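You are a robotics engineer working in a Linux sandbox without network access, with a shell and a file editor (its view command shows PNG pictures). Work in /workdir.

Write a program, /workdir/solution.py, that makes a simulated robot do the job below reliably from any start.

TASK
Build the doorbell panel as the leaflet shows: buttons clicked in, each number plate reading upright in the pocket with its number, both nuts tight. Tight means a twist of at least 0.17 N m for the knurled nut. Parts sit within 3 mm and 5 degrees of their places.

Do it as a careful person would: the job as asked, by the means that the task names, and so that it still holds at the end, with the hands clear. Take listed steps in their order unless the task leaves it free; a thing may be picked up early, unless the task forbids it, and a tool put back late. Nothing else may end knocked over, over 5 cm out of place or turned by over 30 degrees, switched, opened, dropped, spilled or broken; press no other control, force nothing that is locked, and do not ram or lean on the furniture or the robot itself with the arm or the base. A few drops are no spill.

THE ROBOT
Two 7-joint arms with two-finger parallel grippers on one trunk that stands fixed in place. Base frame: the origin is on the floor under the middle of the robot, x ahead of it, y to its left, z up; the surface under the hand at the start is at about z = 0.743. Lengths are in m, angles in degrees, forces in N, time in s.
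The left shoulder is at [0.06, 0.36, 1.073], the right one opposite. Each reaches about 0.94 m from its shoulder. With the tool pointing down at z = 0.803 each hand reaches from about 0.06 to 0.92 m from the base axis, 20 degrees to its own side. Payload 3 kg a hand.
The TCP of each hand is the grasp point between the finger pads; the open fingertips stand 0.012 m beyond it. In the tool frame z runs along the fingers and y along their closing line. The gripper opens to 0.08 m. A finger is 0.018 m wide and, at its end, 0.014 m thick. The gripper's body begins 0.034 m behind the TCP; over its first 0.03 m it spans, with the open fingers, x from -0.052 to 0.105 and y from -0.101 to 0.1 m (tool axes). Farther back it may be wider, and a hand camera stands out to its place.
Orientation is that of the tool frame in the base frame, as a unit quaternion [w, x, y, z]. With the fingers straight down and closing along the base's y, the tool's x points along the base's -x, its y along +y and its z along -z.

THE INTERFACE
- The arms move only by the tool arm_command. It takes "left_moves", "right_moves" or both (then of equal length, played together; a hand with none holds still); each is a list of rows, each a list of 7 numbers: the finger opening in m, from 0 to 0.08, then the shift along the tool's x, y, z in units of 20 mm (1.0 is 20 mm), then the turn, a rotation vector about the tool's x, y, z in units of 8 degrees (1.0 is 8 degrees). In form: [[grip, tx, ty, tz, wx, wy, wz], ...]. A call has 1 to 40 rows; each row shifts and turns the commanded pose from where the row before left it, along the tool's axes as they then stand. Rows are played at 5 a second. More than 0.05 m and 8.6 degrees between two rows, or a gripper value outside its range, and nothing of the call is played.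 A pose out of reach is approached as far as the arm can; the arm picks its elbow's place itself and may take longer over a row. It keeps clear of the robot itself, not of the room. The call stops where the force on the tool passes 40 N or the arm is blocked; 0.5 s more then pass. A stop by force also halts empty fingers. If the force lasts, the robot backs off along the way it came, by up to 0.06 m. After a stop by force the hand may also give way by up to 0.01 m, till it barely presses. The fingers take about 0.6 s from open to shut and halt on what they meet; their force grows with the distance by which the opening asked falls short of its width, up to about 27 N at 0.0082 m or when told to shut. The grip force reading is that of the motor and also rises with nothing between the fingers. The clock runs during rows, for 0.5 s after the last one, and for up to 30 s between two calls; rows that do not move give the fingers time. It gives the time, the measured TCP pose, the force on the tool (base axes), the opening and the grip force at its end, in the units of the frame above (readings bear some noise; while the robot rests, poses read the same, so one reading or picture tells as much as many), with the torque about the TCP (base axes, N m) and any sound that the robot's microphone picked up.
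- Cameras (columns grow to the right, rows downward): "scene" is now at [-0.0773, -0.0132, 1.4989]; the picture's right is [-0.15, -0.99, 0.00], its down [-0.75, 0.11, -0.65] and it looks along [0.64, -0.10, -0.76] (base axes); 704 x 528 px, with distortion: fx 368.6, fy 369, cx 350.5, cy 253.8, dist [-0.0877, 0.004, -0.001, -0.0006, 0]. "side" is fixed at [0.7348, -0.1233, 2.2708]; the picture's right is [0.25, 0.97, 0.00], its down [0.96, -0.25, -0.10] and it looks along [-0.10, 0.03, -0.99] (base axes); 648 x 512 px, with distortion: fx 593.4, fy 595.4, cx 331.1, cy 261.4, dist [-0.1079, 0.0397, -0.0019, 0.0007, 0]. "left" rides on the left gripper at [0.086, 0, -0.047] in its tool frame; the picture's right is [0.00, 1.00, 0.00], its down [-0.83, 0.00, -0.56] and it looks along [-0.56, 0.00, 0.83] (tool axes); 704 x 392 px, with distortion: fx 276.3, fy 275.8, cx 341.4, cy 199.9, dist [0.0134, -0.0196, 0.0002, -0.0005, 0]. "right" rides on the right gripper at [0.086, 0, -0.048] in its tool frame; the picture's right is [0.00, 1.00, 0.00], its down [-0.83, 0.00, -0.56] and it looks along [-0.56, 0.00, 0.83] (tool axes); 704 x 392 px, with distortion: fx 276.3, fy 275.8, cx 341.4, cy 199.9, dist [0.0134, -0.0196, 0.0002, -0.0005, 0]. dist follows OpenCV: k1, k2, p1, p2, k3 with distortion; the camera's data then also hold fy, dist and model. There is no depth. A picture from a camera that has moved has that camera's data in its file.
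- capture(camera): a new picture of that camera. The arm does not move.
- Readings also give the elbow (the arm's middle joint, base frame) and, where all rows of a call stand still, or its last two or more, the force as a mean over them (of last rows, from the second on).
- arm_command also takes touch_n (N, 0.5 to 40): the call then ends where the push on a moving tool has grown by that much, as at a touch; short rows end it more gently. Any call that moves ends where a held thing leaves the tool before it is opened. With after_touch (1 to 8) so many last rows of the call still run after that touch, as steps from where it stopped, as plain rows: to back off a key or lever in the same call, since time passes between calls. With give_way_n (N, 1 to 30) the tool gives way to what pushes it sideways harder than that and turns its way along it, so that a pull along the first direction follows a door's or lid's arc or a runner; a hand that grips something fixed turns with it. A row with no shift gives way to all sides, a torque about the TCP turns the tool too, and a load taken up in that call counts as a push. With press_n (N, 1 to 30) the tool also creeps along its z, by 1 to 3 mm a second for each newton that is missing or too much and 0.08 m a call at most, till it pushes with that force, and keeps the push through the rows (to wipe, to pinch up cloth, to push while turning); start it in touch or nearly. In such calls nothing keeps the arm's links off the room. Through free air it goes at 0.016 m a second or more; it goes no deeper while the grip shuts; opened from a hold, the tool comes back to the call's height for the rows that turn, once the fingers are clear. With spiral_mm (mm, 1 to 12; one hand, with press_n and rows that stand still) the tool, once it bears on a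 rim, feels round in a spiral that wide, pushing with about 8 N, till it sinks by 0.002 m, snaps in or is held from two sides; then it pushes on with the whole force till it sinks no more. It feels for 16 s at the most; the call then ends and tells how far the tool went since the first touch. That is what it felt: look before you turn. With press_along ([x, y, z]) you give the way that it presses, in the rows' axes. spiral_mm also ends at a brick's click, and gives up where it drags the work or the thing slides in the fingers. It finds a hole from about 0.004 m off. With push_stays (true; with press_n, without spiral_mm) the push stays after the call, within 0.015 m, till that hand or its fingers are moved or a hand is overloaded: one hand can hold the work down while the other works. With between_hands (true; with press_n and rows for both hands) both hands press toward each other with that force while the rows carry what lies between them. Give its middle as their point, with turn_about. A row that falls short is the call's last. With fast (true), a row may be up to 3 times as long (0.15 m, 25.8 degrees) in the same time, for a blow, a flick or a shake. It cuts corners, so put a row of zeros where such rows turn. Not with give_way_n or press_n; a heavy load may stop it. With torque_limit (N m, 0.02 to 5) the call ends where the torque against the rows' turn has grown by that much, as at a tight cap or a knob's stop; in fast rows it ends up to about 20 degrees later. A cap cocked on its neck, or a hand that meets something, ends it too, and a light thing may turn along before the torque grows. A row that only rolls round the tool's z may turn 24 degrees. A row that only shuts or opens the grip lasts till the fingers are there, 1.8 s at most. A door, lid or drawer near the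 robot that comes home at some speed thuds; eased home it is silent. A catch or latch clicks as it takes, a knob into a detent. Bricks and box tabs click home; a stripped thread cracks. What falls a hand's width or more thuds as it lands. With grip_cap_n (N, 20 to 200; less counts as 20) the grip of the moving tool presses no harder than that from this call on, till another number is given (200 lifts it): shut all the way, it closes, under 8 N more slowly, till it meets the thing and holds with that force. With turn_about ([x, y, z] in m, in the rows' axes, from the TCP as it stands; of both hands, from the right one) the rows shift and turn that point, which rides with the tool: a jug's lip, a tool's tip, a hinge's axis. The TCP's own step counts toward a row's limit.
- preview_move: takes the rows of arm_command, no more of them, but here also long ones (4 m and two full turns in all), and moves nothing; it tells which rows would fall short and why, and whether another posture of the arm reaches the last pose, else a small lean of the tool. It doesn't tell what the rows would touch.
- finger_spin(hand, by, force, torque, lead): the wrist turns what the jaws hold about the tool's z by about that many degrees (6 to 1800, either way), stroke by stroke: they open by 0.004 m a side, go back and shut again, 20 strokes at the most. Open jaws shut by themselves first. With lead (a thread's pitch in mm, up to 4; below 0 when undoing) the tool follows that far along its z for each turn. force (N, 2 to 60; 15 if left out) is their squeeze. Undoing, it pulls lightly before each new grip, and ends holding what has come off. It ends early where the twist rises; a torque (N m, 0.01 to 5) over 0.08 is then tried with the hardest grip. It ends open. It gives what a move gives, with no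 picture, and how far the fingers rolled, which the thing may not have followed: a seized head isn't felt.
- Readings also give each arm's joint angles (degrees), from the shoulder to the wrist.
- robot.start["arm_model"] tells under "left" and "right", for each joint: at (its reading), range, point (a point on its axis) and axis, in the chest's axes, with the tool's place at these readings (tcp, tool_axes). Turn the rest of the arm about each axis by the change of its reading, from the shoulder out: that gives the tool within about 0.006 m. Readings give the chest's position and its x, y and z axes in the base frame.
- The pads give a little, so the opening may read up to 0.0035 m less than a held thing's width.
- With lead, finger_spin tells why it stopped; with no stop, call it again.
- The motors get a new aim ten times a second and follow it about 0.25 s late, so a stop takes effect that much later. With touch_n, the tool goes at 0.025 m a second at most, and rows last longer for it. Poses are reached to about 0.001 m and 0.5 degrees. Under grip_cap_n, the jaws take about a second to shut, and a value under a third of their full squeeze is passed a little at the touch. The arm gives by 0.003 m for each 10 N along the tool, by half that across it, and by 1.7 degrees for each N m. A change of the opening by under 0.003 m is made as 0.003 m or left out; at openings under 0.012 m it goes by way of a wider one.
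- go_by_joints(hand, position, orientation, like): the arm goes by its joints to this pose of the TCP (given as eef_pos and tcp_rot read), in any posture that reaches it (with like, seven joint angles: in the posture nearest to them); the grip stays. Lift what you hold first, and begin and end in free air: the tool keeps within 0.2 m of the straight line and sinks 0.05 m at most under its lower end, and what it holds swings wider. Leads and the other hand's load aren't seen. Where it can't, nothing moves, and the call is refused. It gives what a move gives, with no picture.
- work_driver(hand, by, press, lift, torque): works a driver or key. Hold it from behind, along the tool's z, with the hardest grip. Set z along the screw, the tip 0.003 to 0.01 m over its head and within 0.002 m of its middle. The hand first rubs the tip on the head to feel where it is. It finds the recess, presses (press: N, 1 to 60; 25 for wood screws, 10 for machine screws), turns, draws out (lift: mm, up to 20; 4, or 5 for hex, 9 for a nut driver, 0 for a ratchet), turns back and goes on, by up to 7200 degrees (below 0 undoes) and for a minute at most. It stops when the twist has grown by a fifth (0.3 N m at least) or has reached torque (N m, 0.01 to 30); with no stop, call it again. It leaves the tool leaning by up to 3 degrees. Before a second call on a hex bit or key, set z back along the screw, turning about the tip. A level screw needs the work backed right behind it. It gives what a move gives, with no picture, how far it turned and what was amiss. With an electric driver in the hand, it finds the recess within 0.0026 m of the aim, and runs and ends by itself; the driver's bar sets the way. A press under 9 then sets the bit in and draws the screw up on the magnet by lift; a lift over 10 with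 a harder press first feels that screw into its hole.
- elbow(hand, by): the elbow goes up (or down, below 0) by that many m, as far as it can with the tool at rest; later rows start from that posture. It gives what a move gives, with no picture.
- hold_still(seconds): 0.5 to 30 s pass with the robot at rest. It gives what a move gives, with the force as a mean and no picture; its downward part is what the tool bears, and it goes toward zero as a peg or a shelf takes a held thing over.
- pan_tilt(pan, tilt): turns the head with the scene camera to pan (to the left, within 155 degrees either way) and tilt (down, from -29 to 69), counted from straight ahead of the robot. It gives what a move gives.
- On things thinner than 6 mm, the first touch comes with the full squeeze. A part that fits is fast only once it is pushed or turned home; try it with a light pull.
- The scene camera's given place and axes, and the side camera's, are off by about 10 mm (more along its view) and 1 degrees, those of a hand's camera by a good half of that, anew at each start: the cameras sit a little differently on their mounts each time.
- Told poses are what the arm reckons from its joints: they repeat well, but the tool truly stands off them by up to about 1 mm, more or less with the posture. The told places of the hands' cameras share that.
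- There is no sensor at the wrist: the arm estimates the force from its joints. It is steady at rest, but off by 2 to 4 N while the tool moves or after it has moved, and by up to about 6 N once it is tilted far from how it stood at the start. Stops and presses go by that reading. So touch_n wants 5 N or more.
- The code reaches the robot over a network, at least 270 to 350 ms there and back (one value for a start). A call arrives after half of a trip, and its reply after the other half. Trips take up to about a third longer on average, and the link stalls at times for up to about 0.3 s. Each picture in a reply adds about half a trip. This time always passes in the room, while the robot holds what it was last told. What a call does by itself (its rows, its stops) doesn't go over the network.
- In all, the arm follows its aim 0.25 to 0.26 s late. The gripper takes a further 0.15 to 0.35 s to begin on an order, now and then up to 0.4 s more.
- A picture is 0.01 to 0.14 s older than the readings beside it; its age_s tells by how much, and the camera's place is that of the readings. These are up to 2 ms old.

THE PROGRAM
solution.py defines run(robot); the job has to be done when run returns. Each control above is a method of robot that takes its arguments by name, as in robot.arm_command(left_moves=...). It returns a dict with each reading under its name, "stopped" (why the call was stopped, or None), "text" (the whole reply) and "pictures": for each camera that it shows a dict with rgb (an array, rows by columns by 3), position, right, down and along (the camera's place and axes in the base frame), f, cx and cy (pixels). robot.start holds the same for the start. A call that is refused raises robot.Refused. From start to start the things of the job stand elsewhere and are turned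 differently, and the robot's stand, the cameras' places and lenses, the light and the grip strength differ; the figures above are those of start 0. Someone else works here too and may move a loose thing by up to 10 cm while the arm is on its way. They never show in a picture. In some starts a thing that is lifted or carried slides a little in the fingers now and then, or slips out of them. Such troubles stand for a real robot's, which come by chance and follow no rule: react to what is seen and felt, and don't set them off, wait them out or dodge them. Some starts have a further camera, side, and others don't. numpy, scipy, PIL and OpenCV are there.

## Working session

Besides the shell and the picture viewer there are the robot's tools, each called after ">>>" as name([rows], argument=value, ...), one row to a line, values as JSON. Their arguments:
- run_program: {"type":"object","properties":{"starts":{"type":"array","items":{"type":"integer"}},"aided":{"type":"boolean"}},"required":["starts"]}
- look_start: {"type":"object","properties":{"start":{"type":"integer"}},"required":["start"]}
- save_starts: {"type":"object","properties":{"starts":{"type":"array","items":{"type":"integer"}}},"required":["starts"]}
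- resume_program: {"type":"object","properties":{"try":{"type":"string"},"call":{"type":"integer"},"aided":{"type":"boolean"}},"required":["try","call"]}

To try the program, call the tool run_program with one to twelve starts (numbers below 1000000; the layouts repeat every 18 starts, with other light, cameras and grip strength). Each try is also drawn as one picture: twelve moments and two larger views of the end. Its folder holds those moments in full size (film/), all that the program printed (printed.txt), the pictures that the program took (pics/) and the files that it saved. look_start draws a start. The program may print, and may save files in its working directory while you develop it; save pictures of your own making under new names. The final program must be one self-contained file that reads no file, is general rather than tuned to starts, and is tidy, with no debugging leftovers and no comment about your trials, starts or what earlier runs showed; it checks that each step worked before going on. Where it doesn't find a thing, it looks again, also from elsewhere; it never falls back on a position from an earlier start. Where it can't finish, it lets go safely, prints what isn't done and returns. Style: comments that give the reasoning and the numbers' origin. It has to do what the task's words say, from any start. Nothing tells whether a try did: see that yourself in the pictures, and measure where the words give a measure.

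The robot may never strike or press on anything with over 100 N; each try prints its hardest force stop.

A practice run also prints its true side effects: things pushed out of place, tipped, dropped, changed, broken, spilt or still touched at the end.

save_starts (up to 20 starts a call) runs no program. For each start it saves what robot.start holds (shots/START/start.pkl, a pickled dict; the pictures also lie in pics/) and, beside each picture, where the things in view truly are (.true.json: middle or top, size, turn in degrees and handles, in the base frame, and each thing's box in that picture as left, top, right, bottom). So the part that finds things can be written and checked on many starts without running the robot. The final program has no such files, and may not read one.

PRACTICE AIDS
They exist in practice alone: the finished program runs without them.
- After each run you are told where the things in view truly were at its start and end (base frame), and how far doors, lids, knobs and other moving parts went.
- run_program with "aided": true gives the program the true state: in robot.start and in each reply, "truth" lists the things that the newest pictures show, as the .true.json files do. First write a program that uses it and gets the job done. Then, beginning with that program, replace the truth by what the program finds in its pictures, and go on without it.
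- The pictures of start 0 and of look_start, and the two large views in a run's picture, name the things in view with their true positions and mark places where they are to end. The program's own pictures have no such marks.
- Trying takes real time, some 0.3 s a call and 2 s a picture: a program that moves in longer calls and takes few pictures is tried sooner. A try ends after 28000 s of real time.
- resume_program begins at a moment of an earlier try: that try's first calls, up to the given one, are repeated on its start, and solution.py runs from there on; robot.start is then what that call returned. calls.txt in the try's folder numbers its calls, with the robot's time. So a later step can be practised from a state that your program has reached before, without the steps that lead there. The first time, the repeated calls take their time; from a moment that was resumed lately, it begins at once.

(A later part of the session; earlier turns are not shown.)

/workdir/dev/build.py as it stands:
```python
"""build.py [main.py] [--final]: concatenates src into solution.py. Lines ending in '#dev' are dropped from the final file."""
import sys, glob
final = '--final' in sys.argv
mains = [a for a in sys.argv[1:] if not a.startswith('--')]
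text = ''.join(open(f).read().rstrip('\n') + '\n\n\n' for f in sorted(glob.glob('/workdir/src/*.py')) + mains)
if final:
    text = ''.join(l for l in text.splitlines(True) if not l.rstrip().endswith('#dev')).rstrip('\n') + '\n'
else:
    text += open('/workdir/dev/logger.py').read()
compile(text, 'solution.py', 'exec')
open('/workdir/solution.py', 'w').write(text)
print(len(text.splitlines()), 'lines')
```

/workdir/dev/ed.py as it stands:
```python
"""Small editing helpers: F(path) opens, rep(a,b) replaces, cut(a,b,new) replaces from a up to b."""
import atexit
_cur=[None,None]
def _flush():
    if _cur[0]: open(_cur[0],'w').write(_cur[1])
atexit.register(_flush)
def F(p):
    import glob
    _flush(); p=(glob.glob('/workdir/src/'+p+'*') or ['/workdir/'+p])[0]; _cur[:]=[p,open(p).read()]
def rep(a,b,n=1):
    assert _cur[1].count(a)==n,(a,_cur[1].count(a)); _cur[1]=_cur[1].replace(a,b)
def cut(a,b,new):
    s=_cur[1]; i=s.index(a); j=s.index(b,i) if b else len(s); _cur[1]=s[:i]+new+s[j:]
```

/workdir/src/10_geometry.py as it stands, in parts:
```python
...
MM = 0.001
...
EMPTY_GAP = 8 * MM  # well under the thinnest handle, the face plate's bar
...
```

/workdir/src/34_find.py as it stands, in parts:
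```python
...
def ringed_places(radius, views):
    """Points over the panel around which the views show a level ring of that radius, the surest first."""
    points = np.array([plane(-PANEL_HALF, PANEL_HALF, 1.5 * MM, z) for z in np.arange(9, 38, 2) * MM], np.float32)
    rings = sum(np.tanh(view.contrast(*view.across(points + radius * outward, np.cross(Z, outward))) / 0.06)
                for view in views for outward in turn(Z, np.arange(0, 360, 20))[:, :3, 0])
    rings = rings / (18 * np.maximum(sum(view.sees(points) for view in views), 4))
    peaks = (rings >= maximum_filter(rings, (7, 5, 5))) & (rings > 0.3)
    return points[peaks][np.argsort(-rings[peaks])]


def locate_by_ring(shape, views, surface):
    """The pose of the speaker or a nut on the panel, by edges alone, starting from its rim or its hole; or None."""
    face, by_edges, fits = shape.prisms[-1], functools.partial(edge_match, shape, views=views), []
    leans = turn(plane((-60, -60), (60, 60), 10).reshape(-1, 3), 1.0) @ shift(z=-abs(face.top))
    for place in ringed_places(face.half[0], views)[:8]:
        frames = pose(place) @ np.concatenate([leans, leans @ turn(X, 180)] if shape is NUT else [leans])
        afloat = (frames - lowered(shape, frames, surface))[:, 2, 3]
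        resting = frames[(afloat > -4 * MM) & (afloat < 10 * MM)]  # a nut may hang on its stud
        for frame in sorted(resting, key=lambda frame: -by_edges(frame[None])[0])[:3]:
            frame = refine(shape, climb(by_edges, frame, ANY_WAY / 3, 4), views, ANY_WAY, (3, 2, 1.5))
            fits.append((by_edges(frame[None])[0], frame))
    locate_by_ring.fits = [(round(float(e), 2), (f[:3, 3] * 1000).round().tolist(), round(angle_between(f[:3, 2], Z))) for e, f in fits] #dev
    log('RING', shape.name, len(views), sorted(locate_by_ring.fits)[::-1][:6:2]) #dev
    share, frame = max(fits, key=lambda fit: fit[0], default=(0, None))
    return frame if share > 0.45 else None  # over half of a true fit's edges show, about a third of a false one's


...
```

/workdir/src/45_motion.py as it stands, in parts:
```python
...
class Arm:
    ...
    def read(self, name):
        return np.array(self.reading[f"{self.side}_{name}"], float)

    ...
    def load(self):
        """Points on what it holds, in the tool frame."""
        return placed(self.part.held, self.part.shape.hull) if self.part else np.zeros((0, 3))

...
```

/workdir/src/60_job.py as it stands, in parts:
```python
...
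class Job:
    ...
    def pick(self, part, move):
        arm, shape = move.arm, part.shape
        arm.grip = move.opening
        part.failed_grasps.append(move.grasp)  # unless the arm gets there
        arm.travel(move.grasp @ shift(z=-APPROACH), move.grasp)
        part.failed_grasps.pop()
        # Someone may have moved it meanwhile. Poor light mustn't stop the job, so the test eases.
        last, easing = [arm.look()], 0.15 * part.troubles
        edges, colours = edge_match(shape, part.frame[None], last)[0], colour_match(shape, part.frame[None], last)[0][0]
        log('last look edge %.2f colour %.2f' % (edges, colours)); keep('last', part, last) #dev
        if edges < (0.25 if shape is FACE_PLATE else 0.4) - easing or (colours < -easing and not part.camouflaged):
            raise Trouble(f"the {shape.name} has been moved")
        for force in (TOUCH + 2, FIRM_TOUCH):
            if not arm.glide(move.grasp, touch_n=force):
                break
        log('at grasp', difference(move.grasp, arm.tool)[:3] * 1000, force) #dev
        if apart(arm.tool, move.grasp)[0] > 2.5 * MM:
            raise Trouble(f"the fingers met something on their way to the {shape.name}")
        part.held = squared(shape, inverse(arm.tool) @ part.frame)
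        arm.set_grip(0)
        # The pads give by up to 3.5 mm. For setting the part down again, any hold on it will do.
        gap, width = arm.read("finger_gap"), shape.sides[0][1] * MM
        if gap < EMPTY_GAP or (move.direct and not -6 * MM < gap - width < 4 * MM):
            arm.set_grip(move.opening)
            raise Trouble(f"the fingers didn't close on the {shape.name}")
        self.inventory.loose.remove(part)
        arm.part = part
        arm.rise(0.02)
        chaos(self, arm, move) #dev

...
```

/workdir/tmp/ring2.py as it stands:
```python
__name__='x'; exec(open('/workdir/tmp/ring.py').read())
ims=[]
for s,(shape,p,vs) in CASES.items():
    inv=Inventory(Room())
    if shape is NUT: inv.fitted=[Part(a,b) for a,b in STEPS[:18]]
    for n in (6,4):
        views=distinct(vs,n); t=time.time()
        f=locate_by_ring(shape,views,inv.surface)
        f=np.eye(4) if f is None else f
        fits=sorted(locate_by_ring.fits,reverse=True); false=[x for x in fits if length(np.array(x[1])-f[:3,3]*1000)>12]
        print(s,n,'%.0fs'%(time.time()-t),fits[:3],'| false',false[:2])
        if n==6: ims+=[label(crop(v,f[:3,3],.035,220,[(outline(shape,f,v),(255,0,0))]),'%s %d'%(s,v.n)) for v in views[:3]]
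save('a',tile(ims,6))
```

```bash
cd /workdir && cat > tmp/e.py <<'E'
exec(open('/workdir/dev/ed.py').read())
F('34'); rep("for view in views), 4))","for view in views), 3))"); rep("views)[:8]:","views)[:20]:")
E
python3 tmp/e.py; (python3 tmp/ring2.py | cut -c1-220) & OMP_NUM_THREADS=1 python3 dev/t_monte.py 404 1 -v | cut -c1-420 | head -20; wait
```

```text
NOWAY here -0.031 there 0.081 spare -0.065 box5 -0.097 row 6/14 sphere 81 at [ 0.63 -0.28  0.33] | other 0.026 row 0/3 sphere 5 at [ 0.24 -0.37  0.47] from [ 0.667 -0.562  0.286] to [ 0.36  -0.227  0.254] [-89. -44.   0. 160.   0.  64. -89.] [array([ -0., -34.,   0., 159.,  -0.,  55.,  -0.]), array([ 41., -44., -40., 158., -30.,  62.,  24.]), array([-41., -44.,  40., 157.,  30.,  62., -24.])] -0.30211422851145736 -0.
look_at the right arm finds no clear way
NOWAY here -0.031 there 0.081 spare -0.065 box5 -0.097 row 6/14 sphere 81 at [ 0.63 -0.28  0.33] | other 0.026 row 0/3 sphere 5 at [ 0.24 -0.37  0.47] from [ 0.667 -0.562  0.286] to [ 0.36  -0.227  0.254] [-89. -44.   0. 160.   0.  64. -89.] [array([ -0., -34.,   0., 159.,  -0.,  55.,  -0.]), array([ 41., -44., -40., 158., -30.,  62.,  24.]), array([-41., -44.,  40., 157.,  30.,  62., -24.])] -0.30211422851145736 -0.
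look_at the right arm finds no clear way
NOWAY here -0.031 there 0.081 spare -0.065 box5 -0.097 row 6/14 sphere 81 at [ 0.63 -0.28  0.33] | other 0.026 row 0/3 sphere 5 at [ 0.24 -0.37  0.47] from [ 0.667 -0.562  0.286] to [ 0.36  -0.227  0.254] [-89. -44.   0. 160.   0.  64. -89.] [array([ -0., -34.,   0., 159.,  -0.,  55.,  -0.]), array([ 41., -44., -40., 158., -30.,  62.,  24.]), array([-41., -44.,  40., 157.,  30.,  62., -24.])] -0.30211422851145736 -0.
look_at the right arm finds no clear way
NOWAY here -0.031 there 0.081 spare -0.065 box5 -0.097 row 6/14 sphere 81 at [ 0.63 -0.28  0.33] | other 0.026 row 0/3 sphere 5 at [ 0.24 -0.37  0.47] from [ 0.667 -0.562  0.286] to [ 0.36  -0.227  0.254] [-89. -44.   0. 160.   0.  64. -89.] [array([ -0., -34.,   0., 159.,  -0.,  55.,  -0.]), array([ 41., -44., -40., 158., -30.,  62.,  24.]), array([-41., -44.,  40., 157.,  30.,  62., -24.])] -0.30211422851145736 -0.
look_at the right arm finds no clear way
NOWAY here -0.031 there 0.081 spare -0.065 box5 -0.097 row 6/14 sphere 81 at [ 0.63 -0.28  0.33] | other 0.026 row 0/3 sphere 5 at [ 0.24 -0.37  0.47] from [ 0.667 -0.562  0.286] to [ 0.36  -0.227  0.254] [-89. -44.   0. 160.   0.  64. -89.] [array([ -0., -34.,   0., 159.,  -0.,  55.,  -0.]), array([ 41., -44., -40., 158., -30.,  62.,  24.]), array([-41., -44.,  40., 157.,  30.,  62., -24.])] -0.30211422851145736 -0.
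look_at the right arm finds no clear way
NOWAY here -0.031 there 0.081 spare -0.065 box5 -0.097 row 6/14 sphere 81 at [ 0.63 -0.28  0.33] | other 0.026 row 0/3 sphere 5 at [ 0.24 -0.37  0.47] from [ 0.667 -0.562  0.286] to [ 0.36  -0.227  0.254] [-89. -44.   0. 160.   0.  64. -89.] [array([ -0., -34.,   0., 159.,  -0.,  55.,  -0.]), array([ 41., -44., -40., 158., -30.,  62.,  24.]), array([-41., -44.,  40., 157.,  30.,  62., -24.])] -0.30211422851145736 -0.
look_at the right arm finds no clear way
NOWAY here -0.031 there 0.081 spare -0.065 box5 -0.097 row 6/14 sphere 81 at [ 0.63 -0.28  0.33] | other 0.026 row 0/3 sphere 5 at [ 0.24 -0.37  0.47] from [ 0.667 -0.562  0.286] to [ 0.36  -0.227  0.254] [-89. -44.   0. 160.   0.  64. -89.] [array([ -0., -34.,   0., 159.,  -0.,  55.,  -0.]), array([ 41., -44., -40., 158., -30.,  62.,  24.]), array([-41., -44.,  40., 157.,  30.,  62., -24.])] -0.30211422851145736 -0.
look_at the right arm finds no clear way
NOWAY here -0.031 there 0.081 spare -0.065 box5 -0.097 row 6/14 sphere 81 at [ 0.63 -0.28  0.33] | other 0.026 row 0/3 sphere 5 at [ 0.24 -0.37  0.47] from [ 0.667 -0.562  0.286] to [ 0.36  -0.227  0.254] [-89. -44.   0. 160.   0.  64. -89.] [array([ -0., -34.,   0., 159.,  -0.,  55.,  -0.]), array([ 41., -44., -40., 158., -30.,  62.,  24.]), array([-41., -44.,  40., 157.,  30.,  62., -24.])] -0.30211422851145736 -0.
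look_at the right arm finds no clear way
NOWAY here -0.031 there 0.081 spare -0.065 box5 -0.097 row 6/14 sphere 81 at [ 0.63 -0.28  0.33] | other 0.026 row 0/3 sphere 5 at [ 0.24 -0.37  0.47] from [ 0.667 -0.562  0.286] to [ 0.36  -0.227  0.254] [-89. -44.   0. 160.   0.  64. -89.] [array([ -0., -34.,   0., 159.,  -0.,  55.,  -0.]), array([ 41., -44., -40., 158., -30.,  62.,  24.]), array([-41., -44.,  40., 157.,  30.,  62., -24.])] -0.30211422851145736 -0.
look_at the right arm finds no clear way
NOWAY here -0.031 there 0.081 spare -0.065 box5 -0.097 row 6/14 sphere 81 at [ 0.63 -0.28  0.33] | other 0.026 row 0/3 sphere 5 at [ 0.24 -0.37  0.47] from [ 0.667 -0.562  0.286] to [ 0.36  -0.227  0.254] [-89. -44.   0. 160.   0.  64. -89.] [array([ -0., -34.,   0., 159.,  -0.,  55.,  -0.]), array([ 41., -44., -40., 158., -30.,  62.,  24.]), array([-41., -44.,  40., 157.,  30.,  62., -24.])] -0.30211422851145736 -0.
look_at the right arm finds no clear way
21 6 8s [(0.72, [49.0, -30.0, 17.0], 145), (0.72, [49.0, -30.0, 17.0], 145), (0.72, [49.0, -30.0, 17.0], 144)] | false [(0.38, [-4.0, 41.0, 33.0], 112), (0.36, [-2.0, 53.0, 26.0], 150)]
21 4 9s [(0.72, [49.0, -30.0, 17.0], 145), (0.72, [49.0, -30.0, 17.0], 144), (0.72, [49.0, -30.0, 17.0], 144)] | false [(0.39, [-3.0, 41.0, 33.0], 116), (0.37, [-2.0, 53.0, 26.0], 150)]
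26 6 10s [(0.77, [-7.0, 2.0, 15.0], 37), (0.76, [-7.0, 2.0, 15.0], 38), (0.76, [-7.0, 2.0, 15.0], 37)] | false [(0.34, [-74.0, 27.0, 23.0], 165), (0.34, [-76.0, 26.0, 23.0], 165)]
26 4 7s [(0.79, [-7.0, 2.0, 15.0], 37), (0.79, [-7.0, 2.0, 15.0], 37), (0.79, [-7.0, 2.0, 15.0], 37)] | false []
35 6 11s [(0.72, [113.0, -6.0, 15.0], 154), (0.72, [113.0, -6.0, 15.0], 153), (0.71, [113.0, -6.0, 15.0], 153)] | false [(0.41, [-30.0, 19.0, 27.0], 172), (0.4, [-0.0, -17.0, 33.0], 131)]
35 4 8s [(0.73, [113.0, -6.0, 15.0], 154), (0.73, [113.0, -6.0, 15.0], 154), (0.73, [113.0, -6.0, 15.0], 153)] | false [(0.39, [-6.0, 11.0, 26.0], 42), (0.39, [-8.0, 11.0, 31.0], 39)]
41 6 10s [(0.6, [67.0, -12.0, 18.0], 1), (0.58, [67.0, -12.0, 18.0], 1), (0.58, [67.0, -12.0, 18.0], 1)] | false [(0.34, [-83.0, 22.0, 23.0], 170), (0.31, [-93.0, 29.0, 26.0], 86)]
41 4 7s [(0.65, [66.0, -11.0, 19.0], 10), (0.65, [66.0, -11.0, 19.0], 10), (0.65, [66.0, -11.0, 19.0], 9)] | false []
46 6 9s [(0.59, [81.0, -34.0, 15.0], 157), (0.59, [81.0, -34.0, 15.0], 156), (0.53, [82.0, -35.0, 13.0], 9)] | false [(0.39, [59.0, 49.0, 20.0], 67), (0.31, [62.0, 49.0, 20.0], 75)]
46 4 6s [(0.59, [81.0, -34.0, 16.0], 156), (0.58, [81.0, -34.0, 16.0], 155), (0.54, [82.0, -33.0, 16.0], 27)] | false [(0.27, [-32.0, 16.0, 19.0], 77), (0.27, [-34.0, 20.0, 17.0], 77)]
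85 6 10s [(0.53, [-107.0, 46.0, 24.0], 0), (0.53, [-107.0, 46.0, 23.0], 0), (0.52, [-107.0, 46.0, 24.0], 1)] | false [(0.41, [76.0, 50.0, 21.0], 5), (0.4, [76.0, 52.0, 17.0], 162)]
85 4 8s [(0.52, [-107.0, 46.0, 24.0], 0), (0.52, [-107.0, 46.0, 24.0], 0), (0.52, [-107.0, 46.0, 24.0], 0)] | false [(0.39, [-36.0, 19.0, 12.0], 29), (0.39, [-86.0, 33.0, 27.0], 122)]
208 6 7s [(0.67, [14.0, 7.0, 8.0], 3), (0.67, [14.0, 7.0, 8.0], 3), (0.66, [14.0, 7.0, 8.0], 2)] | false [(0.36, [-88.0, 36.0, 6.0], 3), (0.35, [88.0, 35.0, 22.0], 40)]
208 4 5s [(0.69, [14.0, 7.0, 8.0], 2), (0.68, [14.0, 7.0, 8.0], 3), (0.67, [14.0, 7.0, 8.0], 3)] | false [(0.38, [89.0, 38.0, 17.0], 39), (0.38, [88.0, 38.0, 17.0], 39)]Traceback (most recent call last):
  File "/workdir/dev/t_monte.py", line 82, in <module>
    print(seed,mid.round(2),'yaw %.0f'%yaw,'cpu %.0f'%(time.time()-t),'worst %.3f %s'%r.worst if r.worst[0]<.002 else '','; '.join(out),flush=True)
    ~~~~~^^^^^^^^^^^^^^^^^^^^^^^^^^^^^^^^^^^^^^^^^^^^^^^^^^^^^^^^^^^^^^^^^^^^^^^^^^^^^^^^^^^^^^^^^^^^^^^^^^^^^^^^^^^^^^^^^^^^^^^^^^^^^^^^^^^^^^^^^^
BrokenPipeError: [Errno 32] Broken pipe
Exception ignored on flushing sys.stdout:
BrokenPipeError: [Errno 32] Broken pipe
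```

```bash
cd /workdir && cat > tmp/e.py <<'E'
exec(open('/workdir/dev/ed.py').read())
F('34'); rep("views)[:20]:","views)[:12]:")
F('60')
rep('''        # The pads give by up to 3.5 mm. For setting the part down again, any hold on it will do.
        gap, width = arm.read("finger_gap"), shape.sides[0][1] * MM
        if gap < EMPTY_GAP or (move.direct and not -6 * MM < gap - width < 4 * MM):
''','''        # The pads give by up to 3.5 mm. For a move across the mat, any hold on the part will do.
        gap, width = arm.read("finger_gap"), shape.sides[0][1] * MM
        if gap < EMPTY_GAP or ((move.direct or part.camouflaged) and not -6 * MM < gap - width < 4 * MM):
''')
E
python3 tmp/e.py; python3 dev/build.py; OMP_NUM_THREADS=1 python3 dev/t_monte.py 1 1; echo '{"speaker":1.0,"nut":1.0}' > tmp/chaos.json
python3 - <<'E'
import pickle,glob,numpy as np,collections
d=collections.defaultdict(list)
for f in glob.glob('/workdir/shots/*/start.pkl'):
    s=int(f.split('/')[-2]); p=pickle.load(open(f,'rb')); d[s%18].append((s,round(p['left_joint angles'][0]),round(p['right_joint angles'][0])))
for k in sorted(d): print(k,sorted(d[k]))
E
```

```text
2378 lines
1 [-0.05 -0.46] yaw 7 cpu 22  arms 2, setup events 0
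0 [(0, 30, 2), (18, 12, 0), (36, 32, 3), (54, 13, 8), (72, 16, -6)]
1 [(1, 11, 6), (19, 18, 15), (37, 8, 4), (55, 5, 5), (73, 7, 13)]
2 [(2, 10, 5), (20, 7, 14), (38, 16, 8), (56, 5, 6), (74, 6, 10)]
3 [(3, 32, 6), (21, 18, 0), (39, 27, -6), (57, 19, -8), (75, 17, 6)]
4 [(4, 2, 31), (22, -1, 17), (40, 10, 8), (58, 9, 20), (76, 1, 21)]
5 [(5, 17, 6), (23, 11, 4), (41, 6, 10), (59, 22, 6), (77, 16, 0)]
6 [(6, 8, 9), (24, 9, 10), (42, 14, 0), (60, 12, 6), (78, 13, 3)]
7 [(7, 32, 0), (25, 18, -1), (43, 12, 3), (61, 22, 5), (79, 21, -2)]
8 [(8, 6, 6), (26, 11, 10), (44, 6, 8), (62, 8, 11), (80, 12, 10)]
9 [(9, 5, 10), (27, -3, 17), (45, 0, 29), (63, 0, 7), (81, -4, 16), (99999, -4, 16)]
10 [(10, 8, 6), (28, 12, 10), (46, 13, 5), (64, 11, 6), (82, 9, 6), (1000, 10, 1)]
11 [(11, 15, 6), (29, 32, 1), (47, 21, 0), (65, 16, 7), (83, 21, 2), (1001, 20, 1)]
12 [(12, 6, 13), (30, 10, 12), (48, 6, 12), (66, 3, 15), (84, 4, 13)]
13 [(13, 40, -90), (31, 13, 6), (49, 19, 6), (67, 29, -17), (85, 40, -89), (103, 30, -22), (121, 19, 5)]
14 [(14, -3, 31), (32, -3, 22), (50, 2, 33), (68, -10, 17), (5000, -3, 18)]
15 [(15, 4, 14), (33, 7, 8), (51, 0, 13), (69, 2, 22), (5001, 8, 11)]
16 [(16, 2, 18), (34, -1, 12), (52, 0, 46), (70, 6, 17)]
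17 [(17, 19, 0), (35, 11, 6), (53, 20, 6), (71, 18, 6)]
```

>>> run_program(starts=[218,219,220,221,222,223,224,225], aided=true)

```text
start 218: the program ran to its end; ended at 2111 s after 882 calls; force stops 1, the hardest at 40 N; side effects: none; picture: runs/033_start218/film.png
truly, at the start (base frame, m): round speaker middle [0.435, -0.186, 0.76], turned -7.0 degrees; number plate middle [0.652, -0.406, 0.751], turned 76.0 degrees; number plate middle [0.526, -0.372, 0.758], turned 46.0 degrees; number plate middle [0.719, -0.18, 0.76], turned 21.0 degrees; number plate middle [0.554, -0.168, 0.76], turned -89.0 degrees; number plate middle [0.709, -0.371, 0.755], turned -122.0 degrees; number plate middle [0.513, -0.254, 0.76], turned -105.0 degrees; number plate middle [0.465, -0.427, 0.751], turned 92.0 degrees; number plate middle [0.604, -0.232, 0.76], turned -134.0 degrees; face plate middle [0.464, 0.349, 0.764], turned -85.0 degrees; bell button middle [0.681, 0.428, 0.761], turned -20.0 degrees; bell button middle [0.677, 0.483, 0.761], turned -104.0 degrees; bell button middle [0.699, 0.275, 0.761], turned 48.0 degrees; bell button middle [0.518, 0.525, 0.752], turned 91.0 degrees; bell button middle [0.56, 0.438, 0.761], turned 18.0 degrees; bell button middle [0.63, 0.497, 0.761], turned -35.0 degrees
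truly, at the end (base frame, m): round speaker middle [0.625, 0.143, 0.784], turned 78.0 degrees; number plate middle [0.649, 0.065, 0.784], turned -85.0 degrees; number plate middle [0.614, 0.062, 0.784], turned -85.0 degrees; number plate middle [0.578, 0.058, 0.784], turned -85.0 degrees; number plate middle [0.542, 0.055, 0.784], turned -85.0 degrees; number plate middle [0.657, -0.028, 0.784], turned -85.0 degrees; number plate middle [0.622, -0.031, 0.784], turned -85.0 degrees; number plate middle [0.586, -0.034, 0.784], turned -85.0 degrees; number plate middle [0.551, -0.038, 0.784], turned -85.0 degrees; face plate middle [0.597, 0.051, 0.794], turned -85.0 degrees; bell button middle [0.654, 0.01, 0.785], turned -58.0 degrees; bell button middle [0.547, 0.0, 0.785], turned -150.0 degrees; bell button middle [0.61, 0.099, 0.785], turned 113.0 degrees; bell button middle [0.583, 0.004, 0.785], turned -11.0 degrees; bell button middle [0.539, 0.093, 0.785], turned -16.0 degrees; bell button middle [0.618, 0.007, 0.785], turned -75.0 degrees
real 3432 cpu 155 sim 2111 calls 882

start 219: the program ran to its end; ended at 3246 s after 1381 calls; force stops 2, the hardest at 46 N; side effects: none; picture: runs/033_start219/film.png
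truly, at the start (base frame, m): round speaker middle [0.556, -0.555, 0.738], turned 11.0 degrees; number plate middle [0.736, -0.55, 0.741], turned 179.0 degrees; number plate middle [0.757, -0.326, 0.747], turned -67.0 degrees; number plate middle [0.518, -0.344, 0.747], turned 70.0 degrees; number plate middle [0.677, -0.446, 0.747], turned -132.0 degrees; number plate middle [0.615, -0.463, 0.747], turned 49.0 degrees; number plate middle [0.669, -0.524, 0.746], turned -56.0 degrees; number plate middle [0.589, -0.339, 0.747], turned -18.0 degrees; number plate middle [0.672, -0.385, 0.747], turned -152.0 degrees; face plate middle [0.627, 0.209, 0.751], turned -97.0 degrees; bell button middle [0.803, 0.229, 0.749], turned 165.0 degrees; bell button middle [0.739, 0.211, 0.749], turned -133.0 degrees; bell button middle [0.783, 0.416, 0.74], turned -114.0 degrees; bell button middle [0.806, 0.191, 0.749], turned 42.0 degrees; bell button middle [0.841, 0.193, 0.749], turned -88.0 degrees; bell button middle [0.766, 0.355, 0.738], turned 174.0 degrees
truly, at the end (base frame, m): number plate middle [0.753, -0.107, 0.771], turned -97.0 degrees; number plate middle [0.717, -0.103, 0.771], turned -97.0 degrees; number plate middle [0.681, -0.099, 0.771], turned -97.0 degrees; number plate middle [0.645, -0.094, 0.771], turned -97.0 degrees; number plate middle [0.742, -0.199, 0.771], turned -97.0 degrees; number plate middle [0.707, -0.195, 0.771], turned -97.0 degrees; number plate middle [0.671, -0.191, 0.771], turned -97.0 degrees; number plate middle [0.634, -0.188, 0.771], turned -97.0 degrees; face plate middle [0.699, -0.109, 0.781], turned -97.0 degrees; bell button middle [0.746, -0.162, 0.773], turned 139.0 degrees; bell button middle [0.721, -0.065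, 0.773], turned -85.0 degrees; bell button middle [0.639, -0.149, 0.773], turned 124.0 degrees; bell button middle [0.685, -0.061, 0.773], turned 51.0 degrees; bell button middle [0.65, -0.057, 0.773], turned -122.0 degrees; bell button middle [0.675, -0.153, 0.773], turned 122.0 degrees; bell button middle [0.757, -0.069, 0.773], turned 70.0 degrees
gave up the nut is nowhere to be seen
real 4710 cpu 341 sim 3245 calls 1381

start 220: the program ran to its end; ended at 2366 s after 1466 calls; force stops 0; side effects: none; picture: runs/033_start220/film.png
truly, at the start (base frame, m): round speaker middle [0.442, -0.099, 0.75], turned -174.0 degrees; number plate middle [0.65, -0.095, 0.75], turned 79.0 degrees; number plate middle [0.695, -0.269, 0.75], turned -170.0 degrees; number plate middle [0.721, -0.188, 0.75], turned 29.0 degrees; number plate middle [0.443, -0.182, 0.75], turned 23.0 degrees; number plate middle [0.506, -0.295, 0.75], turned -104.0 degrees; number plate middle [0.721, -0.073, 0.75], turned 162.0 degrees; number plate middle [0.449, -0.292, 0.75], turned 178.0 degrees; number plate middle [0.67, -0.361, 0.741], turned -46.0 degrees; face plate middle [0.466, 0.416, 0.754], turned -87.0 degrees; bell button middle [0.631, 0.436, 0.752], turned -112.0 degrees; bell button middle [0.688, 0.511, 0.752], turned -28.0 degrees; bell button middle [0.689, 0.396, 0.752], turned -48.0 degrees; bell button middle [0.572, 0.38, 0.752], turned 48.0 degrees; bell button middle [0.643, 0.471, 0.752], turned -120.0 degrees; bell button middle [0.571, 0.562, 0.752], turned 129.0 degrees
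truly, at the end (base frame, m): round speaker middle [0.619, 0.204, 0.774], turned -157.0 degrees; number plate middle [0.641, 0.125, 0.774], turned -87.0 degrees; number plate middle [0.606, 0.123, 0.774], turned -87.0 degrees; number plate middle [0.57, 0.121, 0.774], turned -87.0 degrees; number plate middle [0.533, 0.12, 0.774], turned -87.0 degrees; number plate middle [0.646, 0.032, 0.774], turned -87.0 degrees; number plate middle [0.611, 0.03, 0.774], turned -87.0 degrees; number plate middle [0.575, 0.028, 0.774], turned -87.0 degrees; number plate middle [0.538, 0.027, 0.774], turned -87.0 degrees; face plate middle [0.588, 0.114, 0.784], turned -87.0 degrees; bell button middle [0.531, 0.157, 0.776], turned -171.0 degrees; bell button middle [0.608, 0.068, 0.776], turned -74.0 degrees; bell button middle [0.567, 0.159, 0.776], turned -80.0 degrees; bell button middle [0.639, 0.163, 0.776], turned 10.0 degrees; bell button middle [0.644, 0.07, 0.776], turned -158.0 degrees; bell button middle [0.572, 0.066, 0.776], turned 76.0 degrees
gave up the right arm gets no look at the nut
gave up the right arm gets no look at the nut
The left hand stays over the bench: the left arm didn't get there: it fell short.
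real 3171 cpu 115 sim 2366 calls 1466

start 221: the program ran to its end; ended at 1886 s after 861 calls; force stops 0; side effects: none; picture: runs/033_start221/film.png
truly, at the start (base frame, m): round speaker middle [0.518, -0.502, 0.741], turned 153.0 degrees; number plate middle [0.558, -0.363, 0.75], turned 172.0 degrees; number plate middle [0.448, -0.382, 0.75], turned 163.0 degrees; number plate middle [0.717, -0.291, 0.75], turned -156.0 degrees; number plate middle [0.668, -0.419, 0.75], turned -132.0 degrees; number plate middle [0.424, -0.234, 0.75], turned -79.0 degrees; number plate middle [0.702, -0.204, 0.75], turned -135.0 degrees; number plate middle [0.455, -0.318, 0.75], turned -89.0 degrees; number plate middle [0.583, -0.271, 0.75], turned 64.0 degrees; face plate middle [0.432, 0.275, 0.754], turned -84.0 degrees; bell button middle [0.61, 0.353, 0.752], turned 99.0 degrees; bell button middle [0.609, 0.313, 0.752], turned 89.0 degrees; bell button middle [0.616, 0.249, 0.752], turned 29.0 degrees; bell button middle [0.663, 0.248, 0.752], turned -108.0 degrees; bell button middle [0.538, 0.402, 0.752], turned 95.0 degrees; bell button middle [0.648, 0.363, 0.752], turned 36.0 degrees
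truly, at the end (base frame, m): round speaker middle [0.596, 0.073, 0.774], turned 75.0 degrees; number plate middle [0.623, -0.005, 0.774], turned -84.0 degrees; number plate middle [0.588, -0.009, 0.774], turned -84.0 degrees; number plate middle [0.552, -0.013, 0.774], turned -84.0 degrees; number plate middle [0.515, -0.017, 0.774], turned -84.0 degrees; number plate middle [0.634, -0.097, 0.774], turned -84.0 degrees; number plate middle [0.598, -0.101, 0.774], turned -84.0 degrees; number plate middle [0.562, -0.105, 0.774], turned -84.0 degrees; number plate middle [0.526, -0.11, 0.774], turned -84.0 degrees; face plate middle [0.571, -0.019, 0.784], turned -84.0 degrees; bell button middle [0.629, -0.059, 0.776], turned 55.0 degrees; bell button middle [0.511, 0.021, 0.776], turned 94.0 degrees; bell button middle [0.619, 0.033, 0.776], turned 11.0 degrees; bell button middle [0.547, 0.025, 0.776], turned -141.0 degrees; bell button middle [0.593, -0.063, 0.776], turned 46.0 degrees; bell button middle [0.558, -0.067, 0.776], turned -7.0 degrees
gave up the nut is nowhere to be seen
real 2944 cpu 149 sim 1886 calls 861

start 222: the program ran to its end; ended at 2532 s after 1110 calls; force stops 0; side effects: none; picture: runs/033_start222/film.png
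truly, at the start (base frame, m): round speaker middle [0.62, -0.293, 0.75], turned 92.0 degrees; number plate middle [0.53, -0.201, 0.75], turned -90.0 degrees; number plate middle [0.69, -0.253, 0.75], turned 83.0 degrees; number plate middle [0.737, -0.362, 0.75], turned -96.0 degrees; number plate middle [0.613, -0.223, 0.75], turned -79.0 degrees; number plate middle [0.815, -0.276, 0.75], turned 101.0 degrees; number plate middle [0.575, -0.474, 0.741], turned -2.0 degrees; number plate middle [0.544, -0.291, 0.75], turned -160.0 degrees; number plate middle [0.669, -0.386, 0.75], turned -114.0 degrees; face plate middle [0.555, 0.311, 0.754], turned -85.0 degrees; bell button middle [0.702, 0.387, 0.752], turned -22.0 degrees; bell button middle [0.661, 0.336, 0.752], turned -99.0 degrees; bell button middle [0.793, 0.414, 0.741], turned 95.0 degrees; bell button middle [0.688, 0.264, 0.752], turned -10.0 degrees; bell button middle [0.718, 0.445, 0.752], turned -86.0 degrees; bell button middle [0.742, 0.351, 0.752], turned -85.0 degrees
truly, at the end (base frame, m): round speaker middle [0.714, 0.104, 0.774], turned 56.0 degrees; number plate middle [0.738, 0.025, 0.774], turned -85.0 degrees; number plate middle [0.703, 0.023, 0.774], turned -85.0 degrees; number plate middle [0.667, 0.02, 0.774], turned -85.0 degrees; number plate middle [0.631, 0.016, 0.774], turned -85.0 degrees; number plate middle [0.746, -0.068, 0.774], turned -85.0 degrees; number plate middle [0.71, -0.069, 0.774], turned -85.0 degrees; number plate middle [0.674, -0.074, 0.774], turned -85.0 degrees; number plate middle [0.638, -0.076, 0.774], turned -85.0 degrees; face plate middle [0.685, 0.013, 0.784], turned -85.0 degrees; bell button middle [0.707, -0.032, 0.776], turned -47.0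 degrees; bell button middle [0.628, 0.055, 0.776], turned -127.0 degrees; bell button middle [0.635, -0.038, 0.776], turned -113.0 degrees; bell button middle [0.735, 0.064, 0.776], turned -34.0 degrees; bell button middle [0.671, -0.035, 0.776], turned -139.0 degrees; bell button middle [0.743, -0.029, 0.776], turned -112.0 degrees
gave up the nut is nowhere to be seen
real 3769 cpu 229 sim 2532 calls 1110

start 223: the program ran to its end; ended at 1909 s after 768 calls; force stops 0; side effects: none; picture: runs/033_start223/film.png
truly, at the start (base frame, m): round speaker middle [0.468, -0.359, 0.763], turned 72.0 degrees; number plate middle [0.642, -0.36, 0.763], turned -102.0 degrees; number plate middle [0.591, -0.307, 0.763], turned 126.0 degrees; number plate middle [0.538, -0.282, 0.763], turned 103.0 degrees; number plate middle [0.696, -0.25, 0.763], turned 82.0 degrees; number plate middle [0.69, -0.364, 0.763], turned 90.0 degrees; number plate middle [0.708, -0.437, 0.763], turned 145.0 degrees; number plate middle [0.523, -0.471, 0.754], turned 69.0 degrees; number plate middle [0.444, -0.45, 0.759], turned 46.0 degrees; face plate middle [0.551, 0.283, 0.767], turned -93.0 degrees; bell button middle [0.767, 0.356, 0.764], turned -18.0 degrees; bell button middle [0.665, 0.329, 0.764], turned 46.0 degrees; bell button middle [0.698, 0.222, 0.764], turned -123.0 degrees; bell button middle [0.748, 0.23, 0.764], turned -134.0 degrees; bell button middle [0.74, 0.411, 0.764], turned -95.0 degrees; bell button middle [0.679, 0.365, 0.764], turned 0.0 degrees
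truly, at the end (base frame, m): round speaker middle [0.681, 0.056, 0.787], turned 48.0 degrees; number plate middle [0.695, -0.025, 0.787], turned -93.0 degrees; number plate middle [0.658, -0.023, 0.787], turned -94.0 degrees; number plate middle [0.623, -0.021, 0.787], turned -93.0 degrees; number plate middle [0.587, -0.019, 0.787], turned -93.0 degrees; number plate middle [0.69, -0.118, 0.787], turned -93.0 degrees; number plate middle [0.654, -0.116, 0.787], turned -93.0 degrees; number plate middle [0.618, -0.114, 0.787], turned -93.0 degrees; number plate middle [0.581, -0.112, 0.787], turned -93.0 degrees; face plate middle [0.64, -0.031, 0.797], turned -93.0 degrees; bell button middle [0.62, -0.076, 0.789], turned -47.0 degrees; bell button middle [0.588, 0.019, 0.789], turned -11.0 degrees; bell button middle [0.66, 0.015, 0.789], turned -74.0 degrees; bell button middle [0.624, 0.017, 0.789], turned -158.0 degrees; bell button middle [0.584, -0.074, 0.789], turned -132.0 degrees; bell button middle [0.656, -0.078, 0.789], turned -36.0 degrees
real 3112 cpu 130 sim 1908 calls 768

start 224: the program ran to its end; ended at 2629 s after 1131 calls; force stops 0; side effects: none; picture: runs/033_start224/film.png
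truly, at the start (base frame, m): round speaker middle [0.554, -0.151, 0.756], turned -3.0 degrees; number plate middle [0.492, -0.339, 0.756], turned -118.0 degrees; number plate middle [0.562, -0.222, 0.756], turned 146.0 degrees; number plate middle [0.75, -0.247, 0.756], turned 7.0 degrees; number plate middle [0.712, -0.352, 0.753], turned -128.0 degrees; number plate middle [0.762, -0.184, 0.756], turned 71.0 degrees; number plate middle [0.682, -0.169, 0.756], turned -74.0 degrees; number plate middle [0.629, -0.409, 0.747], turned 131.0 degrees; number plate middle [0.776, -0.331, 0.756], turned 72.0 degrees; face plate middle [0.545, 0.375, 0.76], turned -89.0 degrees; bell button middle [0.789, 0.412, 0.747], turned -88.0 degrees; bell button middle [0.695, 0.392, 0.757], turned 92.0 degrees; bell button middle [0.707, 0.326, 0.757], turned -16.0 degrees; bell button middle [0.673, 0.574, 0.748], turned 23.0 degrees; bell button middle [0.727, 0.474, 0.757], turned -24.0 degrees; bell button middle [0.693, 0.467, 0.757], turned -66.0 degrees
truly, at the end (base frame, m): round speaker middle [0.689, 0.158, 0.78], turned 58.0 degrees; number plate middle [0.709, 0.078, 0.78], turned -89.0 degrees; number plate middle [0.672, 0.078, 0.78], turned -89.0 degrees; number plate middle [0.637, 0.077, 0.78], turned -89.0 degrees; number plate middle [0.6, 0.077, 0.78], turned -89.0 degrees; number plate middle [0.71, -0.015, 0.78], turned -89.0 degrees; number plate middle [0.674, -0.015, 0.78], turned -89.0 degrees; number plate middle [0.638, -0.016, 0.78], turned -89.0 degrees; number plate middle [0.601, -0.017, 0.78], turned -89.0 degrees; face plate middle [0.655, 0.069, 0.79], turned -89.0 degrees; bell button middle [0.673, 0.023, 0.781], turned -161.0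 degrees; bell button middle [0.636, 0.115, 0.781], turned 57.0 degrees; bell button middle [0.708, 0.116, 0.781], turned -56.0 degrees; bell button middle [0.601, 0.022, 0.781], turned -69.0 degrees; bell button middle [0.637, 0.022, 0.781], turned -64.0 degrees; bell button middle [0.709, 0.023, 0.781], turned -103.0 degrees
gave up the nut is nowhere to be seen
real 3846 cpu 234 sim 2629 calls 1131

start 225: the program ran to its end; ended at 2192 s after 911 calls; force stops 0; side effects: none; picture: runs/033_start225/film.png
truly, at the start (base frame, m): round speaker middle [0.776, -0.231, 0.755], turned 58.0 degrees; number plate middle [0.774, -0.061, 0.755], turned 100.0 degrees; number plate middle [0.817, -0.017, 0.755], turned -84.0 degrees; number plate middle [0.616, -0.121, 0.755], turned -110.0 degrees; number plate middle [0.667, -0.065, 0.755], turned -78.0 degrees; number plate middle [0.685, -0.171, 0.755], turned 152.0 degrees; number plate middle [0.872, -0.073, 0.755], turned -80.0 degrees; number plate middle [0.678, -0.296, 0.746], turned -36.0 degrees; number plate middle [0.867, -0.003, 0.755], turned 115.0 degrees; face plate middle [0.594, 0.468, 0.759], turned -84.0 degrees; bell button middle [0.727, 0.53, 0.757], turned 85.0 degrees; bell button middle [0.713, 0.613, 0.757], turned 67.0 degrees; bell button middle [0.705, 0.458, 0.757], turned -51.0 degrees; bell button middle [0.718, 0.396, 0.757], turned -81.0 degrees; bell button middle [0.811, 0.544, 0.757], turned 154.0 degrees; bell button middle [0.693, 0.522, 0.757], turned -174.0 degrees
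truly, at the end (base frame, m): round speaker middle [0.758, 0.265, 0.779], turned 118.0 degrees; number plate middle [0.784, 0.187, 0.779], turned -84.0 degrees; number plate middle [0.749, 0.183, 0.779], turned -84.0 degrees; number plate middle [0.713, 0.179, 0.779], turned -84.0 degrees; number plate middle [0.677, 0.175, 0.779], turned -84.0 degrees; number plate middle [0.794, 0.094, 0.779], turned -84.0 degrees; number plate middle [0.759, 0.091, 0.779], turned -84.0 degrees; number plate middle [0.724, 0.087, 0.779], turned -84.0 degrees; number plate middle [0.687, 0.083, 0.779], turned -84.0 degrees; face plate middle [0.732, 0.173, 0.789], turned -84.0 degrees; bell button middle [0.79, 0.132, 0.781], turned 46.0 degrees; bell button middle [0.719, 0.124, 0.781], turned 28.0 degrees; bell button middle [0.744, 0.221, 0.781], turned -4.0 degrees; bell button middle [0.78, 0.225, 0.781], turned -112.0 degrees; bell button middle [0.755, 0.128, 0.781], turned 119.0 degrees; bell button middle [0.673, 0.213, 0.781], turned 165.0 degrees
real 3579 cpu 193 sim 2192 calls 911
```

```bash
cd /workdir; mv tmp/chaos.json tmp/chaos_off.json; for s in 218 219 220 221 222 223 224 225; do echo "== $s"; grep -E "CHAOS|RING|TROUBLE|STEP (0|1|18|19) " runs/033_start$s/trace.txt | sed -E 's/\.0([],])/\1/g' | cut -c1-110 | uniq -f2 | head -32; done
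```

```text
== 218
[79 133s] === STEP 0 speaker
[86 151s] TROUBLE the speaker has been moved
[91 159s] TROUBLE the speaker isn't where it was
[107 186s] CHAOS speaker [ 0.1067 -0.0745  0.    ]
[108 188s] TROUBLE the speaker was let go
[141 241s] RING speaker 10 [(0.78, [107, -76, 8], 1), (0.77, [107, -76, 8], 1), (0.27, [68, 3, 11], 13)]
[161 286s] RING speaker 10 [(0.78, [107, -76, 8], 1), (0.77, [107, -76, 8], 1), (0.36, [97, -67, 25], 40)]
[189 350s] === STEP 1 button
[593 1190s] === STEP 18 nut
[604 1214s] CHAOS nut [ 0.0857 -0.0278  0.    ]
[605 1216s] TROUBLE the nut was let go
[678 1523s] === STEP 19 nut
[690 1553s] TROUBLE the nut isn't where it was
[724 1626s] RING nut 10 [(0.71, [87, -67, 16], 152), (0.71, [87, -67, 16], 151)]
[775 1746s] CHAOS nut [-0.1294  0.0023  0.    ]
[776 1747s] TROUBLE the nut was let go
[808 1803s] RING nut 10 [(0.57, [-129, 2, 11], 1), (0.56, [-129, 2, 11], 1)]
[828 1846s] RING nut 10 [(0.58, [-129, 2, 11], 1), (0.57, [-129, 2, 11], 2)]
== 219
[81 149s] === STEP 0 speaker
[91 184s] CHAOS speaker [-0.1081  0.0027  0.    ]
[92 186s] TROUBLE the speaker was let go
[128 256s] RING speaker 10 [(0.7, [-110, 2, 8], 1), (0.7, [-110, 2, 8], 0), (0.21, [-75, -84, 12], 18)]
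[149 313s] RING speaker 10 [(0.79, [-110, 3, 8], 1), (0.78, [-110, 3, 8], 1), (0.29, [-95, -4, 36], 56)]
[177 380s] === STEP 1 button
[198 428s] TROUBLE the button has been moved
[203 437s] TROUBLE the button isn't where it was
[481 1048s] TROUBLE the button doesn't sit in its place
[839 1842s] === STEP 18 nut
[849 1865s] CHAOS nut [-0.1203  0.002   0.    ]
[850 1867s] TROUBLE the nut was let go
[887 1954s] RING nut 10 [(0.68, [-120, -1, 11], 1), (0.67, [-120, -1, 11], 1)]
[941 2198s] === STEP 19 nut
[969 2264s] CHAOS nut [ 0.1091 -0.0116  0.    ]
[970 2266s] TROUBLE the nut was let go
[1002 2326s] RING nut 10 []
[1025 2391s] TROUBLE the nut isn't where it was
[1062 2476s] RING nut 10 []
[1176 2760s] TROUBLE the nut isn't where it was
[1213 2840s] RING nut 10 []
[1376 3232s] CHAOS gave up the nut is nowhere to be seen
== 220
[79 135s] === STEP 0 speaker
[90 166s] CHAOS speaker [-0.0814 -0.0662  0.    ]
[91 168s] TROUBLE the speaker was let go
[124 224s] RING speaker 10 [(0.77, [-87, -64, 8], 1), (0.29, [-71, 75, 27], 54), (0.25, [65, -3, 14], 18)]
[145 274s] RING speaker 10 [(0.77, [-87, -64, 7], 2), (0.45, [-81, -60, 17], 44), (0.27, [-66, -55, 31], 53)]
[174 343s] === STEP 1 button
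[543 1118s] === STEP 18 nut
[554 1142s] CHAOS nut [ 0.0632 -0.0714  0.    ]
[555 1144s] TROUBLE the nut was let go
[570 1178s] TROUBLE the nut has been moved
[603 1255s] TROUBLE the nut slipped out of the fingers
[664 1335s] TROUBLE the right arm gets no look at the nut
[964 1721s] CHAOS gave up the right arm gets no look at the nut
[964 1721s] === STEP 19 nut
[976 1737s] TROUBLE the right arm gets no look at the nut
[1456 2353s] CHAOS gave up the right arm gets no look at the nut
== 221
[84 137s] === STEP 0 speaker
[94 167s] CHAOS speaker [ 0.0243 -0.0709  0.    ]
[95 168s] TROUBLE the speaker was let go
[129 230s] RING speaker 10 [(0.79, [25, -72, 8], 1), (0.78, [25, -72, 8], 1), (0.23, [-83, -85, 11], 17)]
[149 275s] RING speaker 10 [(0.81, [24, -72, 8], 2), (0.8, [24, -72, 8], 1), (0.19, [-76, -84, 13], 52)]
[177 341s] === STEP 1 button
[487 964s] TROUBLE the plate 8 slipped out of the fingers
[562 1115s] === STEP 18 nut
[576 1142s] CHAOS nut [-0.013  -0.0262  0.    ]
[577 1144s] TROUBLE the nut was let go
[641 1405s] === STEP 19 nut
[648 1424s] TROUBLE the nut isn't where it was
[682 1492s] RING nut 10 []
[855 1870s] CHAOS gave up the nut is nowhere to be seen
== 222
[83 141s] === STEP 0 speaker
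[95 171s] CHAOS speaker [0.0083 0.0588 0.    ]
[96 173s] TROUBLE the speaker was let go
[134 250s] RING speaker 10 [(0.72, [9, 58, 8], 2), (0.72, [9, 58, 8], 2), (0.29, [77, 50, 4], 11)]
[154 294s] RING speaker 10 [(0.73, [9, 58, 8], 2), (0.73, [9, 58, 8], 2), (0.27, [72, 29, 10], 3)]
[182 358s] === STEP 1 button
[257 516s] TROUBLE the button slipped out of the fingers
[296 616s] TROUBLE the button has been moved
[302 630s] TROUBLE the button isn't where it was
[455 955s] TROUBLE the button slipped out of the fingers
[709 1470s] === STEP 18 nut
[720 1494s] CHAOS nut [0.0385 0.0231 0.    ]
[721 1495s] TROUBLE the nut was let go
[738 1548s] TROUBLE the nut isn't where it was
[818 1878s] === STEP 19 nut
[822 1891s] TROUBLE the nut isn't where it was
[863 1974s] RING nut 10 [(0.65, [61, 39, 10], 22), (0.63, [61, 38, 15], 157)]
[884 2030s] CHAOS nut [0.0583 0.0089 0.    ]
[885 2031s] TROUBLE the nut was let go
[912 2098s] TROUBLE the nut isn't where it was
[947 2169s] RING nut 10 []
[1105 2519s] CHAOS gave up the nut is nowhere to be seen
== 223
[79 136s] === STEP 0 speaker
[89 165s] CHAOS speaker [0.104 0.068 0.   ]
[90 167s] TROUBLE the speaker was let go
[107 207s] TROUBLE the speaker isn't where it was
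[143 271s] RING speaker 10 [(0.76, [103, 69, 8], 2), (0.76, [103, 69, 8], 2), (0.22, [135, 60, 33], 62)]
[163 319s] RING speaker 10 [(0.77, [103, 69, 8], 2), (0.76, [103, 69, 8], 2), (0.2, [141, 83, 30], 75)]
[191 387s] === STEP 1 button
[559 1177s] === STEP 18 nut
[570 1201s] CHAOS nut [-0.0405 -0.061   0.    ]
[571 1203s] TROUBLE the nut was let go
[637 1494s] === STEP 19 nut
[651 1523s] CHAOS nut [-0.0808 -0.0111  0.    ]
[652 1525s] TROUBLE the nut was let go
[688 1601s] RING nut 10 [(0.56, [-81, -12, 11], 0), (0.55, [-81, -12, 11], 0)]
[709 1652s] RING nut 10 [(0.6, [-81, -12, 11], 1), (0.6, [-81, -12, 11], 0)]
== 224
[79 138s] === STEP 0 speaker
[89 169s] CHAOS speaker [-0.0684 -0.0021  0.    ]
[90 170s] TROUBLE the speaker was let go
[126 239s] RING speaker 10 [(0.65, [-66, -1, 7], 3), (0.39, [-61, 73, 29], 63), (0.31, [-58, 76, 29], 55)]
[146 286s] RING speaker 10 [(0.67, [-66, -2, 8], 2), (0.67, [-66, -2, 8], 2), (0.29, [-60, 75, 30], 56)]
[174 352s] === STEP 1 button
[383 801s] TROUBLE the button slipped out of the fingers
[718 1532s] === STEP 18 nut
[732 1565s] CHAOS nut [ 0.0567 -0.054   0.    ]
[733 1567s] TROUBLE the nut was let go
[769 1638s] RING nut 10 [(0.54, [106, -57, 18], 180), (0.54, [106, -57, 18], 179)]
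[789 1684s] RING nut 10 [(0.53, [106, -57, 18], 180), (0.53, [106, -57, 18], 180)]
[817 1758s] TROUBLE the nut has been moved
[895 2062s] === STEP 19 nut
[906 2086s] CHAOS nut [0.01   0.0454 0.    ]
[907 2087s] TROUBLE the nut was let go
[944 2168s] RING nut 10 [(0.32, [125, 71, 5], 62), (0.23, [115, 70, 13], 115)]
[1016 2341s] RING nut 10 []
[1092 2522s] RING nut 10 [(0.29, [111, 73, 10], 120), (0.2, [125, 72, 5], 68)]
[1126 2617s] CHAOS gave up the nut is nowhere to be seen
== 225
[84 144s] === STEP 0 speaker
[110 218s] CHAOS speaker [-0.0546  0.0616  0.    ]
[111 220s] TROUBLE the speaker was let go
[143 268s] RING speaker 10 [(0.78, [-54, 59, 8], 2), (0.77, [-54, 59, 8], 2), (0.26, [72, -1, 17], 22)]
[163 318s] RING speaker 10 [(0.78, [-54, 59, 8], 2), (0.77, [-54, 59, 8], 2), (0.25, [-87, -85, 10], 13)]
[191 381s] === STEP 1 button
[624 1274s] === STEP 18 nut
[636 1298s] CHAOS nut [-0.0422 -0.0375  0.    ]
[637 1299s] TROUBLE the nut was let go
[669 1354s] RING nut 10 [(0.75, [-36, -40, 13], 16), (0.74, [-36, -40, 13], 16), (0.14, [-80, -88, 7], 85)]
[689 1400s] RING nut 10 [(0.75, [-36, -40, 13], 17), (0.75, [-36, -40, 13], 17)]
[757 1700s] === STEP 19 nut
[768 1738s] TROUBLE the nut has been moved
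[800 1825s] CHAOS nut [-0.1288  0.041   0.    ]
[801 1827s] TROUBLE the nut was let go
[833 1875s] RING nut 10 [(0.6, [-129, 40, 11], 1), (0.6, [-129, 40, 11], 1), (0.16, [-126, 48, 12], 113)]
[853 1922s] RING nut 10 [(0.56, [-129, 40, 11], 1), (0.56, [-129, 40, 11], 1)]
```

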